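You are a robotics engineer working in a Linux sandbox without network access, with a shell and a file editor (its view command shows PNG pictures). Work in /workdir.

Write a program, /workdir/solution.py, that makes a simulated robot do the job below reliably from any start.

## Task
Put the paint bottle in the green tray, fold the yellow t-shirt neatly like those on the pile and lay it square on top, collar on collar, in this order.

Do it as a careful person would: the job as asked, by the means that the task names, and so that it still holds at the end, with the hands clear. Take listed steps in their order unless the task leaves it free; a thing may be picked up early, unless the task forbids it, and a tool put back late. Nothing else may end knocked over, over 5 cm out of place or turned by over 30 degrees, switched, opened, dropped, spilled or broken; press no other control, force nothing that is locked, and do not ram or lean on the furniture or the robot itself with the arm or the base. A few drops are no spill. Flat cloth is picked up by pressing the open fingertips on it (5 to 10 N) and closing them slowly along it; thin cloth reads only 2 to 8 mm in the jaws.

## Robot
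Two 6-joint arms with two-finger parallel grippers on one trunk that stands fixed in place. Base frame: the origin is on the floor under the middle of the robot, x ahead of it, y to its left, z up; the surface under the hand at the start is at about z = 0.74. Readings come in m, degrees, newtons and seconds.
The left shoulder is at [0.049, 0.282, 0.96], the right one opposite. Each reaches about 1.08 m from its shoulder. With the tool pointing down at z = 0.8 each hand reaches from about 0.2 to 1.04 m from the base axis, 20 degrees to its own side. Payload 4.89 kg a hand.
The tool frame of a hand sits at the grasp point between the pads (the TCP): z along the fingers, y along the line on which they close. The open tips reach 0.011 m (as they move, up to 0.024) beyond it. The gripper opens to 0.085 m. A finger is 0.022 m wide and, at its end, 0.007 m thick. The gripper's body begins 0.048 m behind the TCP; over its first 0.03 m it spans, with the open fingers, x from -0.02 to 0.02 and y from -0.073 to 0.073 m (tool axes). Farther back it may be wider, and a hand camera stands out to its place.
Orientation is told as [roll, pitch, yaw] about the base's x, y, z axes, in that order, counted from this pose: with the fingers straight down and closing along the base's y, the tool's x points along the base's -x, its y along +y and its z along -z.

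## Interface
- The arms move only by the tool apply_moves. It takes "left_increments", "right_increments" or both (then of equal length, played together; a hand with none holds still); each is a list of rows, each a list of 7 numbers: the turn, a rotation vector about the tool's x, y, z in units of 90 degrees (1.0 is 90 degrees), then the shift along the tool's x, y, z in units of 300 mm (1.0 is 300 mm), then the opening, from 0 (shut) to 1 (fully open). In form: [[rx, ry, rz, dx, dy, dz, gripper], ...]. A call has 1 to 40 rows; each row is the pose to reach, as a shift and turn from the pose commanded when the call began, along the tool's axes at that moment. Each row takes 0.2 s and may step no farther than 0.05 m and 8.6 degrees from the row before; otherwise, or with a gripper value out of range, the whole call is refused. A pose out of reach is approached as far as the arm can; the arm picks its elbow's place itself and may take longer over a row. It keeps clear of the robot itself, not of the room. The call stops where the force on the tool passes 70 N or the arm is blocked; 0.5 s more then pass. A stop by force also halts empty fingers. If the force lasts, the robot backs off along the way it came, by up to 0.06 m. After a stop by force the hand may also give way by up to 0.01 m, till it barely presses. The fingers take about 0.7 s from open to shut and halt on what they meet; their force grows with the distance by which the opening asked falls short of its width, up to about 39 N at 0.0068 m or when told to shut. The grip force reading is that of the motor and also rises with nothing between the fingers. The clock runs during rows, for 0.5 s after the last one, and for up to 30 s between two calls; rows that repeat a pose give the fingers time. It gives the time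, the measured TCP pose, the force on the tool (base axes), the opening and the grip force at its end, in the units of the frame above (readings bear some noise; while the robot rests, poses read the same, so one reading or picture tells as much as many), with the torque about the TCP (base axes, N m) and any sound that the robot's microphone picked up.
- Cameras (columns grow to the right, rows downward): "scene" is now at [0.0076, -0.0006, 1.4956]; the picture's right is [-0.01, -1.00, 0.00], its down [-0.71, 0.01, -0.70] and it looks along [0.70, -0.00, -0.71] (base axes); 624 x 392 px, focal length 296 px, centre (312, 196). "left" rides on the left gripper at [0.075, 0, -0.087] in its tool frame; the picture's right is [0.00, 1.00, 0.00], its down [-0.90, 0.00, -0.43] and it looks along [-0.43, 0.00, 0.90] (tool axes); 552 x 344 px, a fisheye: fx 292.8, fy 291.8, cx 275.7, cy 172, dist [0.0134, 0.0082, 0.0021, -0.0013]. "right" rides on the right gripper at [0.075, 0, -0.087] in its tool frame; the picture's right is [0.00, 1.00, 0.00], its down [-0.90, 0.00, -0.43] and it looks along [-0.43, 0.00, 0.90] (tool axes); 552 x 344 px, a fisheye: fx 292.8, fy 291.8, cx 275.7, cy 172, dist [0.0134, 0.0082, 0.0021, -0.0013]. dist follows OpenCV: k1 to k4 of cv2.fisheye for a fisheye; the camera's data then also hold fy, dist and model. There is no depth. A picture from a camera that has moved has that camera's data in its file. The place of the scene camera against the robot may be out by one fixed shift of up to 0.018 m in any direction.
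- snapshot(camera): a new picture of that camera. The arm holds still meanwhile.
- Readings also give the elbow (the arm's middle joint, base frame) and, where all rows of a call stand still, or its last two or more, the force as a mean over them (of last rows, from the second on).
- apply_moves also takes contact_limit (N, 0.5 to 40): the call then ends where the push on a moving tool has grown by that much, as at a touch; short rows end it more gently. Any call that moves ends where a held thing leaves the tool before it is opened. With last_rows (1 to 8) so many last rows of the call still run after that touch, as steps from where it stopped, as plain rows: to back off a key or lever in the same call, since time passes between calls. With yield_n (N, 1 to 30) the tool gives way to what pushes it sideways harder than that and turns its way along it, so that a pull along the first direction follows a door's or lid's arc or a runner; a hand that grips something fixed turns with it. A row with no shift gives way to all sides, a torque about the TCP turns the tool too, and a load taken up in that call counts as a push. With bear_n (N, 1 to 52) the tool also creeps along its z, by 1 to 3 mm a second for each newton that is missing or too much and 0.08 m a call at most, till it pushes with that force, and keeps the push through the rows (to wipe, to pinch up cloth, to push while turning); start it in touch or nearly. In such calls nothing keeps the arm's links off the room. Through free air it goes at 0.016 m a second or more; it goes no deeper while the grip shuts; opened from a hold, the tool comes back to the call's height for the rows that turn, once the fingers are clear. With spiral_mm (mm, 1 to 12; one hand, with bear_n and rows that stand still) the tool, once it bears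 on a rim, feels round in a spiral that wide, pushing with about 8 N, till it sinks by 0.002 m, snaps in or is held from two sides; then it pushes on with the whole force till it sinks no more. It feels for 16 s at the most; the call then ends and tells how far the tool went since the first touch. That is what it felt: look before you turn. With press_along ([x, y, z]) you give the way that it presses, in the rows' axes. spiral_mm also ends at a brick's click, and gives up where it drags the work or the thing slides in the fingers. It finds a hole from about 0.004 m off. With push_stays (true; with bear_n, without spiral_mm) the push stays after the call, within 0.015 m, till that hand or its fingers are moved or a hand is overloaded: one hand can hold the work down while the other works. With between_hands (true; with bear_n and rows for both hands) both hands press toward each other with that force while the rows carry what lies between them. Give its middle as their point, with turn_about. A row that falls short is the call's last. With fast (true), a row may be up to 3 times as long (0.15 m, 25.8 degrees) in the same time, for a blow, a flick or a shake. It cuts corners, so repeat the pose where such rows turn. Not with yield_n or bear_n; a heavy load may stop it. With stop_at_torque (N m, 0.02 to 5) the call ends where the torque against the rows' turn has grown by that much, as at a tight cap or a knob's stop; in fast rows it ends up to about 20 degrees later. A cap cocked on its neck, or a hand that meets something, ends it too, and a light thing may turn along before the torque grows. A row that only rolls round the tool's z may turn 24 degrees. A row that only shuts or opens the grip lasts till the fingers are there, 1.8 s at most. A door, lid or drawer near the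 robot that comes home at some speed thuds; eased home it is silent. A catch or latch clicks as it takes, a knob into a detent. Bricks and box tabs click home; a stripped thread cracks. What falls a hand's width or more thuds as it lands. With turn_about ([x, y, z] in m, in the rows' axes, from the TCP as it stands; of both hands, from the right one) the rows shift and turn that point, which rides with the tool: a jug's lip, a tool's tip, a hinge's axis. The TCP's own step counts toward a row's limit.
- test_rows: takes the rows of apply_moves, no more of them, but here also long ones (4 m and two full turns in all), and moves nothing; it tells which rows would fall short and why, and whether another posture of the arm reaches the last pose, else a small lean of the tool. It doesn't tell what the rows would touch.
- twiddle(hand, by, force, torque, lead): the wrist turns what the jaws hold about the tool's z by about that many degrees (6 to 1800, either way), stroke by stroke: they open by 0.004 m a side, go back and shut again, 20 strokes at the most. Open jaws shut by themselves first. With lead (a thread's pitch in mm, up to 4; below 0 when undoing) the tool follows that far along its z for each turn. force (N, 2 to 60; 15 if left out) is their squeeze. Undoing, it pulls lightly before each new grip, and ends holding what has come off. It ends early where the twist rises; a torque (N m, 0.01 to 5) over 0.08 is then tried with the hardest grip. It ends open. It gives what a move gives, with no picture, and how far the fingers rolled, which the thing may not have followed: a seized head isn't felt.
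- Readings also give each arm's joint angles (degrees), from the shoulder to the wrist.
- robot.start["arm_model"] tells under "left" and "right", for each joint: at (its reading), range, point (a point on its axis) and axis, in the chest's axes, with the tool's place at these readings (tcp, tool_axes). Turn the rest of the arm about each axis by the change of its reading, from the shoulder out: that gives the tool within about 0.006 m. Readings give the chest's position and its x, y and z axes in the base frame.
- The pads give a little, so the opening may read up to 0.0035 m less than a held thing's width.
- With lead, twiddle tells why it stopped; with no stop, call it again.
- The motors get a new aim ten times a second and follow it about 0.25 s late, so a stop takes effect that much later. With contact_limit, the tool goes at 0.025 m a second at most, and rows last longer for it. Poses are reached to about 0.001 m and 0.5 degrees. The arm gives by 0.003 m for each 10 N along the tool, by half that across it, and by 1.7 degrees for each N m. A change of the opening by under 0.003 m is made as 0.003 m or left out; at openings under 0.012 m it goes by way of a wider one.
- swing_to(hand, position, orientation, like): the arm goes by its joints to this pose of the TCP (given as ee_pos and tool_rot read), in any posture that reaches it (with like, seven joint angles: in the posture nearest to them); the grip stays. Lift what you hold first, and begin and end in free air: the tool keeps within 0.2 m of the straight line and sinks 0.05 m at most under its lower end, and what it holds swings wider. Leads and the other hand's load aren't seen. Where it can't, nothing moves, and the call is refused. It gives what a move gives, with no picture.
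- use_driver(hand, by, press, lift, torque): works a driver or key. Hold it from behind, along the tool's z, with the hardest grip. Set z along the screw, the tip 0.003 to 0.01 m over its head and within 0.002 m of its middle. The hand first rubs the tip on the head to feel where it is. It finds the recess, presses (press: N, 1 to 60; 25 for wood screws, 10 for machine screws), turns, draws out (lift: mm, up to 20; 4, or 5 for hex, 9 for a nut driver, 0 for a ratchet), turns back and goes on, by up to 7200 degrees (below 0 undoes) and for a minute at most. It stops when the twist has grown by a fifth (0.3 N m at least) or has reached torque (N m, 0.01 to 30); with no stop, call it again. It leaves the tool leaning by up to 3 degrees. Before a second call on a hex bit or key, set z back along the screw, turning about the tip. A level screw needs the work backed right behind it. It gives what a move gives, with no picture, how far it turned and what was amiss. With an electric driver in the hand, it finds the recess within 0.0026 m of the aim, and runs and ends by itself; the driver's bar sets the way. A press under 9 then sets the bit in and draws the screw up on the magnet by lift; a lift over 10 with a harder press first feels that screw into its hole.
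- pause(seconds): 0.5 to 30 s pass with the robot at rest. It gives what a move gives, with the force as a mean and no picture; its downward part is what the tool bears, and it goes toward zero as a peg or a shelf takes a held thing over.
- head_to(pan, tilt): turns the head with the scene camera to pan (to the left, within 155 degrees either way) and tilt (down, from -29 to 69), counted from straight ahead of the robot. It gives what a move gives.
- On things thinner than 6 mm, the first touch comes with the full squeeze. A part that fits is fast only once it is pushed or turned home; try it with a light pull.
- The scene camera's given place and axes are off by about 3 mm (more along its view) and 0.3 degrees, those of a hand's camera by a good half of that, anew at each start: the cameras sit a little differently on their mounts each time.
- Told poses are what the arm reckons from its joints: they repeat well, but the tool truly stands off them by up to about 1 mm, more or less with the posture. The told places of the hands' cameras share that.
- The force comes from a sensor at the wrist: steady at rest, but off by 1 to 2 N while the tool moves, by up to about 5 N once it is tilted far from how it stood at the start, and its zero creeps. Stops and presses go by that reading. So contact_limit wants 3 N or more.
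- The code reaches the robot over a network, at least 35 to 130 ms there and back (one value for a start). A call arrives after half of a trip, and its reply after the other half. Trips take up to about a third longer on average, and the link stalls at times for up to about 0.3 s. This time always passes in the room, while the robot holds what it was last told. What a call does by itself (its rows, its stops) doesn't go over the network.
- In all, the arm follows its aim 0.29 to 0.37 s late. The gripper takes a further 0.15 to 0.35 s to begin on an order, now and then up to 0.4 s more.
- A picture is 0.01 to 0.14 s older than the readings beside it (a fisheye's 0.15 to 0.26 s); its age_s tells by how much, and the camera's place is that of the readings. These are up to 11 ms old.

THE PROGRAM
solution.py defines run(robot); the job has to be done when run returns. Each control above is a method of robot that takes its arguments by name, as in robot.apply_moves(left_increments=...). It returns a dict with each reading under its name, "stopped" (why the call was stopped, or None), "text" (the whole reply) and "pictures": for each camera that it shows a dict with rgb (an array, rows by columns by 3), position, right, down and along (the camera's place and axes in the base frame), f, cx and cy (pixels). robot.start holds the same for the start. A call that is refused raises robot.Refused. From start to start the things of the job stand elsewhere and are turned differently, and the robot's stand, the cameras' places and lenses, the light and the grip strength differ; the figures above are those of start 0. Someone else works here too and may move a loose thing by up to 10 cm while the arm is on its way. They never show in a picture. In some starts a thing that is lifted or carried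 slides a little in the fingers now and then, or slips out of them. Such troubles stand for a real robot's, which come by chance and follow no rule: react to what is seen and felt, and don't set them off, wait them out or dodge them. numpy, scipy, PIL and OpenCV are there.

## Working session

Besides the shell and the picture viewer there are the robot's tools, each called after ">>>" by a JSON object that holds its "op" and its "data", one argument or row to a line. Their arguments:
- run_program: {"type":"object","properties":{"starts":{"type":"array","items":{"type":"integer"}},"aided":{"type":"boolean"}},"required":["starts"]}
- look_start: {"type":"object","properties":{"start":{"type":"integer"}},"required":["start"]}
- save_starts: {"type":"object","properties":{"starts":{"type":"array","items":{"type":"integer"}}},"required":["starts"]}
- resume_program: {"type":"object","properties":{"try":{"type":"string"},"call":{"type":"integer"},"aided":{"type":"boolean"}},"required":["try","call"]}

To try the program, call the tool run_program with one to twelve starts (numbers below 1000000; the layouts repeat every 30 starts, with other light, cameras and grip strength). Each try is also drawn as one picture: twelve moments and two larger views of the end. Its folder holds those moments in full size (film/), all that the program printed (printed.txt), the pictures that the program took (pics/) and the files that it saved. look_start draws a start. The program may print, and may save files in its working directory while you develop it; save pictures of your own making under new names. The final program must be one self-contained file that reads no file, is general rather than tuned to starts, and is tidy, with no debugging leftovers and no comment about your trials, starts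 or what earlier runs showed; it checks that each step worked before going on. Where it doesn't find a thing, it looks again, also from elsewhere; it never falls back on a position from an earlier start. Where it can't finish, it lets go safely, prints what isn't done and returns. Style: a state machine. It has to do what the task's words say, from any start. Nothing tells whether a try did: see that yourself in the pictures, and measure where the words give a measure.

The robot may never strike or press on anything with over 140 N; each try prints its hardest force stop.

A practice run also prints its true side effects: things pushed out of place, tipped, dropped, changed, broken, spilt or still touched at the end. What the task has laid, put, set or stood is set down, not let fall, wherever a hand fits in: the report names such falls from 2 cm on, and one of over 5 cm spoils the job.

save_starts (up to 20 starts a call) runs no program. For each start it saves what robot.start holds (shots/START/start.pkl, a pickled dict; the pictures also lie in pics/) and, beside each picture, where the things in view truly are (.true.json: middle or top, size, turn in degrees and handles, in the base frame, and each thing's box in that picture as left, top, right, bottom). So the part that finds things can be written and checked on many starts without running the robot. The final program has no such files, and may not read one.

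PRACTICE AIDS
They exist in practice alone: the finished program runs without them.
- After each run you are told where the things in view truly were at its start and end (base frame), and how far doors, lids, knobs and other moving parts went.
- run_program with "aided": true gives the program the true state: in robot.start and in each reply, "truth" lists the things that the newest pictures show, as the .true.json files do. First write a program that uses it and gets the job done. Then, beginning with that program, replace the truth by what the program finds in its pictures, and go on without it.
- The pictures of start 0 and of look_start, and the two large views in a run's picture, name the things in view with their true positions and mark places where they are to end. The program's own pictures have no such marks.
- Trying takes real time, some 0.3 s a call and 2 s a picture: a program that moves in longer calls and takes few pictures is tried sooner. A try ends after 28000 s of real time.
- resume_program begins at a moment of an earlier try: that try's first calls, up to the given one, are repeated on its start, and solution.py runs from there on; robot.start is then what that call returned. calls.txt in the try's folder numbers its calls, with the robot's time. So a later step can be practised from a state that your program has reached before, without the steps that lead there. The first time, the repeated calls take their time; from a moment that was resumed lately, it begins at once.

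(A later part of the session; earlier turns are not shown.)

```bash
cd /workdir && ls runs | tail -30 && cat runs/026_start2443/log.txt | tail -60
```

```text
022_start2479
022_start2495
022_start2500
022_start2502
023_start2527
023_start2533
023_start2566
023_start2577
023_start2593
023_start2603
023_start2633
023_start2637
023_start2650
023_start2653
023_start2686
023_start2697
024_start1504
024_start2686
024_start2701
024_start2702
024_start2703
024_start2704
024_start2705
024_start2706
024_start2707
024_start2708
024_start2709
024_start2710
025_start2443
026_start2443
SEE 210.0 (6 s) 1 packet x=1.0816 y=-0.2918 yaw=11.4232 length=0.185 width=0.17 mark=x=1.0644 y=-0.2902 yaw=13.8563 TRUE [{'centre': [1.068, -0.296, 0.754], 'own_corners': [[1.065, -0.261, 0.741], [1.06, -0.346, 0.741], [1.095, -0.252, 0.763], [1.113, -0.292, 0.741]], 'neck': [1.16, -0.272, 0.742], 'top_z': 0.776}] 
SEE 213.8 (11 s) 2 pile x=0.8876 y=-0.3563 yaw=17.4478 length=0.171 width=0.159 mark=x=0.8589 y=-0.3591 yaw=20.6007 TRUE [{'centre': [0.89, -0.357, 0.77], 'yaw': -71.0, 'tilt': 0, 'size': [0.163, 0.178, 0.02]}, {'centre': [0.886, -0.35, 0.75], 'yaw': -74.0, 'tilt': 0, 'size': [0.163, 0.178, 0.02]}] 
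  mv 219.7 stack_packet>pinch>press None | r [0.9983, -0.3089, 0.7701] [11.6, -0.1, -78.6] F[0.1, -0.2, 6.5] g0.0337 
  mv 221.0 stack_packet>pinch>press None | r [0.9983, -0.3089, 0.7687] [11.6, -0.1, -78.6] F[-1.1, -0.2, 4.7] g0.0337 
  mv 223.3 stack_packet>pinch None | r [1.0144, -0.3054, 0.7681] [11.9, -0.2, -78.6] F[-2.2, -1.1, 4.6] g0.0061 
  mv 229.0 stack_packet>follow None | r [0.805, -0.3827, 0.818] [45.0, 0.1, -72.7] F[0.0, -1.5, 3.9] g0.0037 
  mv 231.3 stack_packet>release None | r [0.7802, -0.3906, 0.8897] [45.0, 0.1, -72.7] F[-0.7, -1.6, 3.2] g0.0408 
SEE 237.3 (104 s) 3 stack x=0.8878 y=-0.3639 yaw=9.9483 length=0.195 width=0.175 mark=x=0.8669 y=-0.364 yaw=12.9745 TRUE [{'centre': [0.883, -0.367, 0.792], 'own_corners': [[0.958, -0.312, 0.788], [0.958, -0.408, 0.789], [0.909, -0.322, 0.797], [0.928, -0.358, 0.785]], 'neck': [0.972, -0.348, 0.782], 'top_z': 0.811}] [{'centre': [0.888, -0.358, 0.77], 'yaw': -71.0, 'tilt': 0, 'size': [0.163, 0.178, 0.02]}, {'centre': [0.885, -0.35, 0.75], 'yaw': -74.0, 'tilt': 0, 'size': [0.163, 0.178, 0.02]}]
  mv 245.7 square_stack>stroke>press None | r [0.9029, -0.3588, 0.802] [0.3, -6.2, 10.8] F[0.3, -0.4, 3.4] g0.0853 
  mv 246.9 square_stack>stroke>press None | r [0.9028, -0.3587, 0.8023] [0.3, -6.2, 10.8] F[0.4, -0.6, 3.7] g0.0853 
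  mv 248.2 square_stack>stroke None | r [0.8969, -0.3537, 0.8013] [-0.3, -5.7, 17.3] F[1.0, -2.3, 3.3] g0.0853 
SEE 256.6 (156 s) 4 stack x=0.8865 y=-0.3637 yaw=10.953 length=0.193 width=0.175 mark=x=0.8641 y=-0.3619 yaw=16.2318 TRUE [{'centre': [0.881, -0.365, 0.792], 'own_corners': [[0.954, -0.307, 0.789], [0.958, -0.407, 0.789], [0.906, -0.32, 0.795], [0.927, -0.357, 0.785]], 'neck': [0.967, -0.341, 0.782], 'top_z': 0.81}] [{'centre': [0.888, -0.358, 0.77], 'yaw': -71.0, 'tilt': 0, 'size': [0.163, 0.178, 0.02]}, {'centre': [0.885, -0.35, 0.75], 'yaw': -74.0, 'tilt': 0, 'size': [0.163, 0.178, 0.02]}]
  mv 265.1 smooth_stack>stroke>press None | r [0.8384, -0.3716, 0.8132] [0.1, -6.0, 17.5] F[0.0, -0.7, 2.8] g0.0456 
  mv 266.4 smooth_stack>stroke>press None | r [0.8382, -0.3717, 0.8136] [0.1, -6.0, 17.5] F[0.3, -0.7, 2.3] g0.0456 
  mv 268.9 smooth_stack>stroke None | r [0.8384, -0.3712, 0.8062] [0.1, -5.9, 17.5] F[-0.7, 0.4, 2.9] g0.0751 
SEE 277.3 (224 s) 5 stack x=0.8878 y=-0.3644 yaw=11.847 length=0.189 width=0.176 mark=x=0.8647 y=-0.3644 yaw=16.9535 TRUE [{'centre': [0.882, -0.366, 0.791], 'own_corners': [[0.954, -0.307, 0.789], [0.958, -0.407, 0.789], [0.906, -0.321, 0.795], [0.927, -0.357, 0.785]], 'neck': [0.967, -0.341, 0.783], 'top_z': 0.81}] [{'centre': [0.888, -0.358, 0.77], 'yaw': -71.0, 'tilt': 0, 'size': [0.163, 0.178, 0.02]}, {'centre': [0.885, -0.35, 0.75], 'yaw': -74.0, 'tilt': 0, 'size': [0.163, 0.178, 0.02]}]
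END real 229.18409848213196
```

```bash
cd /workdir && cat src/a_base.py src/b_see.py
```

```text
"""Put the paint bottle in the green tray, fold the yellow t-shirt and lay it on the pile.

The shirt stays face up throughout. Both hands fold its sides under, then its lower half. The
right hand slides the packet behind the pile's collar end and draws it up onto the pile by its
fold. Each state of the job begins with a look at what the state before it has left.
"""
from collections import Counter
from dataclasses import dataclass, replace
from itertools import product
from typing import NamedTuple

import cv2
import numpy as np
from scipy.spatial.transform import Rotation

UP = np.array([0.0, 0.0, 1.0])
TABLE = 0.74

HANDS = ("left", "right")
SIDE = {"left": 1, "right": -1}
ARM_BASE = {hand: np.array([0.06, 0.42 * SIDE[hand], 0.96]) for hand in HANDS}
ARM_SPAN = 0.81
ARM_OFFSET = 0.134
WRIST_RANGE = 169
TOOL_DOWN = np.diag([-1.0, 1.0, -1.0])
CAMERA_IN_TOOL = np.array([0.075, 0.0, -0.087])
OPEN = 0.085
TRAVEL_HEIGHT = TABLE + 0.19
CLOTH_FORCE = 6


class Setback(Exception):
    """A step went wrong in a way that a new look and another try may mend."""


class Impasse(Exception):
    """The job cannot go on."""


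# ------------------------------------------------------------------------------------- geometry

def heading(degrees):
    return np.array([np.cos(np.radians(degrees)), np.sin(np.radians(degrees)), 0.0])


def bearing(vector):
    return np.degrees(np.arctan2(vector[1], vector[0]))


def wrap(degrees):
    return (degrees + 180) % 360 - 180


@dataclass(frozen=True, order=True)
class Place:
    """A frame on the table: u runs along its yaw, v to the left of that."""
    x: float
    y: float
    yaw: float

    def at(self, u=0.0, v=0.0, height=0.0):
        origin = np.array([self.x, self.y, TABLE + height])
        return origin + u * heading(self.yaw) + v * heading(self.yaw + 90)

    def moved(self, u=0.0, v=0.0):
        return Place(*self.at(u, v)[:2], self.yaw)

    def facing(self, yaw):
        return Place(self.x, self.y, wrap(yaw))

    def local(self, other):
        offset = other.at() - self.at()
        return offset @ heading(self.yaw), offset @ heading(self.yaw + 90)

    def distance(self, other):
        return np.hypot(*self.local(other))

    def lean(self, degrees, toward=0.0):
        return degrees * heading(self.yaw + toward)


class Pose(NamedTuple):
    """A hand's pose. The yaw is not wrapped, so it also tells which way the wrist is wound.

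    The lean is a level vector: the fingers are tipped toward it by its length in degrees.
    """
    tcp: np.ndarray
    yaw: float
    lean: np.ndarray
    gap: float

    @property
    def axes(self):
        tip_over = Rotation.from_rotvec(np.radians(np.cross(self.lean, UP)))
        return (tip_over * Rotation.from_euler("z", self.yaw, degrees=True)).as_matrix() @ TOOL_DOWN

    def shifted(self, offset):
        return self._replace(tcp=self.tcp + offset)

    def withdrawn(self, length):
        return self.shifted(-length * self.axes[:, 2])

    def opened(self, gap):
        return self._replace(gap=gap)

    def closed_by(self, share):
        """With the fingers shut by a share and their ends kept at the same depth."""
        gap = self.gap * (1 - share)
        return self.opened(gap).withdrawn(finger_length(gap) - finger_length(self.gap))

    def toward(self, other, share):
        return Pose(*(a + share * (b - a) for a, b in zip(self, other)))


def finger_length(gap):
    """How far the finger ends reach beyond the TCP."""
    return 0.024 - 2.65 * max(0.0, gap - 0.015) ** 2


def tips_at(point, yaw, lean, gap=0.0):
    """The pose that has the finger ends' middle over a point and their lowest edge at its height."""
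    pose = Pose(point, yaw, lean, gap).withdrawn(finger_length(gap))
    slope = np.abs(pose.axes[2])
    return pose.shifted((0.011 * slope[0] + 0.007 * slope[1]) * UP)


def azimuth(hand, point):
    """The direction of the plane that the arm bends in when its wrist is over a point."""
    way = point - ARM_BASE[hand]
    return bearing(way) + SIDE[hand] * np.degrees(np.arcsin(min(1.0, ARM_OFFSET / np.hypot(*way[:2]))))


def camera_on_top(hand, direction, lean):
    """Yaw and lean that tip the fingers toward a direction with the camera on their upper side."""
    return direction + SIDE[hand] * 180, lean * heading(direction)


def outward(hand, point, lean):
    """The same, tipped away from the shoulder."""
    return camera_on_top(hand, azimuth(hand, point) - SIDE[hand] * 15, lean)


def overstretch(hand, pose):
    """By how much the way to the first wrist joint is longer than the upper arm and forearm."""
    fingers = pose.axes[:, 2]
    wrist = pose.tcp - 0.242 * fingers
    across = heading(azimuth(hand, wrist) + 90)
    link = np.cross(fingers, across)
    joint = wrist - 0.1 * link / np.linalg.norm(link) + SIDE[hand] * ARM_OFFSET * across
    return np.linalg.norm(joint - ARM_BASE[hand]) - ARM_SPAN


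def reaches(hand, *poses):
    return all(overstretch(hand, pose) <= 0
               and abs(azimuth(hand, pose.withdrawn(0.242).tcp) - pose.yaw) <= WRIST_RANGE for pose in poses)


def first_in_reach(hand, paths):
    """The first of some lists of poses that the hand reaches throughout, or None."""
    return next((path for path in paths if reaches(hand, *path)), None)


def raised(hand, pose, rise):
    """The pose higher up, and drawn in if the reach needs it."""
    pose = pose.shifted(rise * UP)
    return pose.shifted(-1.2 * max(0.0, overstretch(hand, pose)) * heading(azimuth(hand, pose.tcp)))


def above(hand, pose):
    return raised(hand, pose, max(0.0, TRAVEL_HEIGHT - pose.tcp[2]))


# ----------------------------------------------------------------------------------------- arms

class Arms:
    """Plays paths of absolute poses through the robot's relative rows."""

    def __init__(self, robot):
        self.robot = robot
        self.reading = robot.start
        self.pose = {hand: Pose(UP, 0.0, 0 * UP, min(OPEN, self.gap(hand))) for hand in HANDS}
        for hand in HANDS:
            self.measure(hand)

    def gap(self, hand):
        return self.reading[hand + "_finger_gap"]

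    def measure(self, hand):
        """Take the measured pose for the commanded one."""
        tcp = np.array(self.reading[hand + "_ee_pos"])
        turn = Rotation.from_euler("xyz", self.reading[hand + "_tool_rot"], degrees=True)
        fingers = turn.apply(-UP)
        lean = np.degrees(np.arccos(min(1.0, -fingers[2]))) * heading(bearing(fingers))
        level = Rotation.from_rotvec(np.radians(np.cross(UP, lean))) * turn
        wound = azimuth(hand, tcp - 0.242 * fingers) + SIDE[hand] * self.reading[hand + "_joint angles"][-1]
        yaw = wound + wrap(bearing(level.apply(heading(0))) - wound)
        self.pose[hand] = Pose(tcp, yaw, lean, self.pose[hand].gap)

    def row(self, hand, pose):
        start = self.pose[hand]
        turn = Rotation.from_matrix(start.axes.T @ pose.axes).as_rotvec() / (np.pi / 2)
        shift = start.axes.T @ (pose.tcp - start.tcp) / 0.3
        return [float(x) for x in (*turn, *shift, np.clip(pose.gap / OPEN, 0, 1))]

    def move(self, *legs, step=0.04, turn=7.5, **options):
        """Go through legs, each {hand: pose}. Returns why the move was stopped, or None."""
        now = {hand: self.pose[hand] for hand in HANDS if any(hand in leg for leg in legs)}
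        path = []
        for leg in legs:
            goal = {**now, **leg}
            rows = max(max(np.linalg.norm(goal[h].tcp - now[h].tcp) / step,
                           (abs(goal[h].yaw - now[h].yaw) + np.linalg.norm(goal[h].lean - now[h].lean)) / turn)
                       for h in now)
            rows = max(1, int(np.ceil(rows)))
            path += [{h: now[h].toward(goal[h], (k + 1) / rows) for h in now} for k in range(rows)]
            now = goal
        for first in range(0, len(path), 40):
            part = path[first:first + 40]
            increments = {h + "_increments": [self.row(h, poses[h]) for poses in part] for h in now}
            self.reading = self.robot.apply_moves(**increments, **options)
            self.pose.update(part[-1])
            if self.reading["stopped"]:
                break
        for hand in now:
            missed = np.linalg.norm(self.pose[hand].tcp - self.reading[hand + "_ee_pos"]) > 0.008
            if missed or self.reading["stopped"] or "bear_n" in options:
                self.measure(hand)
        return self.reading["stopped"]

    def go(self, *legs, **options):
        """A move that is meant to run to its end."""
        stopped = self.move(*legs, **options)
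        if stopped:
            raise Setback(stopped)

    def travel(self, **poses):
        """Bring empty hands over everything to poses in free air, in turn. A hand with none parks."""
        legs = [{hand: above(hand, self.pose[hand]) for hand in HANDS}]
        for hand in HANDS:
            if hand not in poses:
                spot = np.array([0.55, 0.5 * SIDE[hand], TABLE + 0.26])
                legs.append({hand: Pose(spot, 60.0 * SIDE[hand], 0 * UP, OPEN)})
        self.go(*legs, *[{hand: above(hand, pose)} for hand, pose in poses.items()], poses)

    def picture(self, hand):
        self.reading = self.robot.pause(seconds=0.5)
        self.measure(hand)
        return self.robot.snapshot(camera=hand)["pictures"][hand]

    def look_down(self, place, height):
        """A picture from as nearly above a place as a hand can bring its camera."""
        hand = "left" if place.y > 0.1 else "right"
        for short in np.arange(0.0, 0.5, 0.01):
            camera = place.at(height=height) - short * heading(bearing(place.at() - ARM_BASE[hand]))
            pose = Pose(camera, *outward(hand, camera, 15 + np.degrees(np.arctan2(short, height))), OPEN)
            pose = pose.shifted(-pose.axes @ CAMERA_IN_TOOL)
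            if reaches(hand, pose):
                self.travel(**{hand: pose})
                return self.picture(hand)
        raise Impasse("a thing is too far away to look at")

    def press(self, poses, force=CLOTH_FORCE):
        """Come down on cloth at poses that just touch it, and bear on it."""
        self.go(*[{h: raised(h, pose, rise) for h, pose in poses.items()} for rise in (0.05, 0.015, 0.0)])
        self.go(*[poses] * 3, bear_n=force)

    def stroke(self, path, force=CLOTH_FORCE):
        """Press the right hand's fingers on cloth and take them along a path at that depth."""
        self.travel(right=raised("right", path[0], 0.06))
        self.press({"right": path[0]}, force)
        sunk = self.pose["right"].tcp - path[0].tcp - 0.0005 * force * UP
        self.go(*({"right": pose.shifted(sunk)} for pose in path), step=0.015, turn=4)

    def pinch(self, poses, drift=0 * UP):
        """Press the open fingertips on cloth and close them along it, their middle going by drift."""
        self.press(poses)
        for _ in range(2):
            start = {h: self.pose[h].opened(min(poses[h].gap, self.gap(h))) for h in poses}
            rows = int(max(pose.gap for pose in start.values()) / 0.006) + 1
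            shares = np.minimum(1.0, np.arange(1, rows + 3) / rows)
            legs = [{h: pose.closed_by(share).shifted(share * drift + 0.0002 * k * pose.axes[:, 1])
                     for h, pose in start.items()} for k, share in enumerate(shares)]
            if not self.move(*legs, bear_n=CLOTH_FORCE):
                break
            drift = 0 * UP
        self.check_cloth(poses)

    def check_cloth(self, hands):
        if not all(0.0015 < self.gap(hand) < 0.02 for hand in hands):
            raise Setback("the cloth is not in the fingers")

    def release(self, hands, back, gap=0.04):
        """Open the fingers while they draw back out of the fold that they have laid, then rise."""
        start = {hand: self.pose[hand] for hand in hands}
        stages = [(1 / 3, 0.001), (2 / 3, 0.002), (1, 0.003), (1, 0.005), (1, 0.008), (1, 0.06)]
        self.go(*[{h: pose.shifted(share * back + rise * UP).opened(share * gap) for h, pose in start.items()}
                  for share, rise in stages], step=0.025)

    def let_go(self):
        """Lower whatever is held till it rests, open the fingers and rise."""
        for hand in HANDS:
            self.measure(hand)
        holding = [hand for hand in HANDS if self.pose[hand].gap < 0.001 < self.gap(hand)]
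        if holding:
            self.move({h: self.pose[h].shifted((TABLE + 0.03 - self.pose[h].tcp[2]) * UP) for h in holding},
                      step=0.01, contact_limit=5)
        self.move(*[{h: self.pose[h].opened(max(0.06, self.pose[h].gap)) for h in HANDS}] * 4)
        self.move({hand: above(hand, self.pose[hand]) for hand in HANDS})


# ------------------------------------------------------------------------------------ perception

def mirrored(half, middle=0.0):
    return np.array(half + [(u, -v) for u, v in reversed(half)]) - (middle, 0.0)


# Outlines as (u, v) about their middles. The hem lies HEM before the shirt's middle.
HEM = 0.178
SLEEVE_END = 0.215
COLLAR = [(0.345, 0.055), (0.356, 0.047), (0.343, 0.025)]
SHIRT = mirrored([(0.0, 0.135), (0.204, 0.135), (0.19, 0.172), (0.266, SLEEVE_END), (0.336, 0.08)] + COLLAR, HEM)
STRIP = mirrored([(0.0, 0.078), (0.337, 0.073)] + COLLAR, HEM)
PACKET = mirrored([(-0.086, 0.068), (-0.074, 0.079), (0.064, 0.081), (0.078, 0.066)])
TRAY = mirrored([(-0.075, 0.055), (0.075, 0.055)])

# How high the outlines of the folded things lie.
PACKET_LEVEL, PILE_LEVEL, STACK_LEVEL = 0.012, 0.033, 0.048

# The bottle's parts from the foot up: heights and radii at both ends, and how red the part is.
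# The label covers only a share of the body.
BOTTLE_RADIUS = 0.019
BOTTLE_PARTS = [((0.0, 0.012), (0.019, 0.019), 1.0), ((0.012, 0.061), (0.0195, 0.0195), 0.35),
                ((0.061, 0.066), (0.019, 0.019), 1.0), ((0.066, 0.082), (0.019, 0.013), 1.0),
                ((0.082, 0.1), (0.013, 0.013), 0.0)]


@dataclass(frozen=True, order=True)
class Bottle(Place):
    """The bottle's middle; if it lies, the yaw points to its cap."""
    upright: bool


@dataclass(frozen=True, order=True)
class Folded(Place):
    """The middle of a folded shirt, with the yaw toward its collar, its size and its print."""
    length: float
    width: float
    mark: Place


def project(picture, points):
    """Where points lie in a picture of a hand's fisheye camera."""
    offset = points - np.array(picture["position"])
    x, y, z = (offset @ np.array(picture[axis]) for axis in ("right", "down", "along"))
    radius = np.hypot(x, y) + 1e-9
    angle = np.arctan2(radius, z)
    scale = angle * np.polyval([*picture["dist"][::-1], 1.0], angle ** 2) / radius
    column = picture["cx"] + picture["f"] * x * scale
    row = picture["cy"] + picture["fy"] * y * scale
    return (column - 0.5).astype(np.float32), (row - 0.5).astype(np.float32)


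class TopView:
    """A picture redrawn on a square of a level plane, with rows along u and columns along v."""

    def __init__(self, picture, place, half, height, pixel=0.002):
        self.place, self.height, self.pixel, self.middle = place, height, pixel, int(round(half / pixel))
        steps = (np.arange(2 * self.middle + 1) - self.middle) * pixel
        self.u, self.v = np.meshgrid(steps, steps, indexing="ij")
        points = place.at(self.u[..., None], self.v[..., None], height)
        smooth = cv2.GaussianBlur(np.asarray(picture["rgb"], np.float32), (0, 0), 0.7)
        red, green, blue = cv2.split(cv2.remap(smooth, *project(picture, points), cv2.INTER_LINEAR))
        self.warmth, self.blueness = red - green, blue - red
        self.redness = np.maximum(0, red - 2 * green + np.minimum(green, blue))
        self.green = (green > red + 25) & (green > blue + 15)
        self.table = (blue > red + 12) & (blue > 60) & ~self.green
        light = np.median(blue[self.table]) if self.table.any() else 150
        self.cloth = (red > blue - 4) & (red > 0.9 * green) & (green > 0.78 * red) & (red > 0.7 * light)

    def spot(self, row, column):
        return self.place.moved((row - self.middle) * self.pixel, (column - self.middle) * self.pixel)

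    def fill(self, points, half):
        """A mask of the given half width in pixels with a polygon of (u, v) about its middle."""
        corners = np.round((points[:, ::-1] / self.pixel + half) * 16).astype(np.int32)
        return cv2.fillPoly(np.zeros((2 * half + 1,) * 2, np.uint8), [corners], 1, shift=4)

    def peak(self, evidence, template, allowed=True):
        response = cv2.filter2D(evidence, -1, template, borderType=cv2.BORDER_CONSTANT) * allowed
        row, column = np.unravel_index(np.argmax(response), response.shape)
        return float(response[row, column]), self.spot(row, column)

    def match(self, inside, outline, yaws, slack, allowed=True):
        """Fit an outline to the border between a mask and the table. Gives (score up to 1, place)."""
        evidence = inside.astype(np.float32) - self.table
        half = int((np.linalg.norm(outline, axis=1).max() + 3 * slack) / self.pixel)

        def attempt(yaw):
            turn = Rotation.from_euler("z", yaw - self.place.yaw, degrees=True).as_matrix()[:2, :2]
            mask = self.fill(outline @ turn.T, half)
            depth = (cv2.distanceTransform(mask, cv2.DIST_L2, 5)
                     - cv2.distanceTransform(1 - mask, cv2.DIST_L2, 5)) * self.pixel / slack
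            template = depth * np.exp(-depth ** 2 / 2)
            score, spot = self.peak(evidence, template / np.abs(template).sum(), allowed)
            return score, spot.facing(yaw)

        coarse = max(attempt(yaw) for yaw in yaws)[1].yaw
        near = [attempt(coarse + turn) for turn in range(-5, 6)]
        curve = np.polyfit(range(-5, 6), [score for score, _ in near], 2)
        return attempt(coarse + np.clip(-curve[1] / (2 * curve[0]), -5, 5)) if curve[0] < 0 else max(near)

    def cloth_border(self):
        """The u and v of the border of the largest patch of cloth."""
        mask = cv2.morphologyEx(self.cloth.astype(np.uint8), cv2.MORPH_OPEN, np.ones((5, 5)))
        borders = cv2.findContours(mask, cv2.RETR_EXTERNAL, cv2.CHAIN_APPROX_NONE)[0]
        columns, rows = max(borders, key=cv2.contourArea)[:, 0].T
        return self.u[rows, columns], self.v[rows, columns]


def below_camera(picture):
    return Place(*picture["position"][:2], 0.0)


def find_spread(picture, outline, height, slack):
    """The middle of the flat shirt or of the strip, with the yaw toward the collar."""
    view = TopView(picture, below_camera(picture), 0.6, height, 0.004)
    rough = view.match(view.cloth, outline, range(0, 360, 6), 0.013)[1]
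    view = TopView(picture, rough, 0.28, height)
    score, place = view.match(view.cloth, outline, [rough.yaw], slack)
    return place if score > 0.6 else None


def find_print(picture, near, height):
    """The middle between the red and the blue hand, with the yaw toward the collar."""
    view = TopView(picture, near, 0.07, height, 0.001)
    on_cloth = cv2.morphologyEx(view.cloth.astype(np.uint8), cv2.MORPH_CLOSE, np.ones((41, 41))) > 0
    palm = cv2.getStructuringElement(cv2.MORPH_ELLIPSE, (23, 23)).astype(np.float32)
    central = on_cloth & (np.hypot(view.u, view.v) < 0.062)
    (red_score, red), (blue_score, blue) = (view.peak(tint, palm / palm.sum(), central)
                                            for tint in (view.warmth, view.blueness))
    if min(red_score, blue_score) < 12 or not 0.035 < red.distance(blue) < 0.065:
        return None
    return Place(*(red.at() + blue.at())[:2] / 2, wrap(bearing(red.at() - blue.at()) - 90))


def find_folded(picture, height, not_at=None):
    view = TopView(picture, below_camera(picture), 0.62, height, 0.004)
    allowed = True
    if not_at:
        u, v = view.place.local(not_at)
        allowed = np.hypot(view.u - u, view.v - v) > 0.13
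    rough = view.match(view.cloth, PACKET, range(0, 180, 6), 0.013, allowed)[1]
    mark = find_print(picture, rough, height + 0.008)
    if mark is None:
        return None
    view = TopView(picture, rough.facing(mark.yaw), 0.14, height, 0.001)
    score, place = view.match(view.cloth, PACKET, mark.yaw + np.arange(-12, 13, 4), 0.011)
    if score < 0.55:
        return None
    u, v = TopView(picture, place, 0.14, height, 0.001).cloth_border()
    fold, collar = u[np.abs(v) < 0.02].min(), u.max()
    return Folded(*place.at((fold + collar) / 2)[:2], place.yaw, collar - fold, np.ptp(v), mark)


def find_tray(picture, least=0.6):
    """The tray's middle, with the yaw along its long side."""
    view = TopView(picture, below_camera(picture), 0.6, 0.014, 0.003)
    score, tray = view.match(view.green, TRAY, range(0, 180, 8), 0.008)
    return tray if score > least else None


def bottle_parts(picture, bottle, height):
    """The outlines of the bottle's parts as seen on a level plane, farthest first."""
    camera = np.array(picture["position"])
    along, across = (UP, heading(bottle.yaw)) if bottle.upright else (heading(bottle.yaw), UP)
    foot = bottle.at() if bottle.upright else bottle.at(-0.05, 0, BOTTLE_RADIUS)
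    angles = np.linspace(0, 2 * np.pi, 20, endpoint=False)[:, None]
    ring = np.cos(angles) * across + np.sin(angles) * np.cross(along, across)
    parts = []
    for ends, radii, red in BOTTLE_PARTS:
        rays = np.vstack([foot + end * along + radius * ring for end, radius in zip(ends, radii)]) - camera
        flat = camera + rays * (TABLE + height - camera[2]) / rays[:, 2:] - bottle.at()
        hull = cv2.convexHull(flat[:, :2].astype(np.float32))[:, 0]
        parts.append((np.linalg.norm(rays.mean(axis=0)), hull, red))
    return [part[1:] for part in sorted(parts, key=lambda part: -part[0])]


def match_bottle(picture, view, guess):
    """Shift a guess to where the view's red fits the bottle's best. Gives (correlation, bottle)."""
    half = int(0.07 / view.pixel)
    template = np.zeros((2 * half + 1,) * 2, np.float32)
    for hull, red in bottle_parts(picture, guess, view.height):
        template[view.fill(hull, half) > 0] = red
    response = cv2.matchTemplate(view.redness, cv2.GaussianBlur(template, (0, 0), 1.0), cv2.TM_CCOEFF_NORMED)
    row, column = np.unravel_index(np.argmax(response), response.shape)
    spot = view.spot(row + half, column + half)
    return float(response[row, column]), replace(guess, x=spot.x, y=spot.y)


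def find_bottle(picture):
    """Try a standing and a lying bottle at each red patch of about the right size."""
    view = TopView(picture, below_camera(picture), 0.5, 0.04)
    patches = cv2.dilate((view.redness > 55).astype(np.uint8), np.ones((7, 7)))
    _, _, stats, middles = cv2.connectedComponentsWithStats(patches)
    fits = [(0.0, None)]
    for area, (column, row) in zip(stats[1:, cv2.CC_STAT_AREA], middles[1:]):
        if 100 < area < 2500:
            spot = view.spot(row, column)
            for upright, height, yaws in ((True, 0.06, [0]), (False, BOTTLE_RADIUS, range(-180, 180, 10))):
                wide = TopView(picture, spot, 0.12, height)
                rough = max(match_bottle(picture, wide, Bottle(spot.x, spot.y, yaw, upright)) for yaw in yaws)[1]
                fits.append(match_bottle(picture, TopView(picture, rough.facing(0), 0.08, height, 0.001), rough))
    score, bottle = max(fits, key=lambda fit: fit[0])
    return bottle if score > 0.74 else None
```

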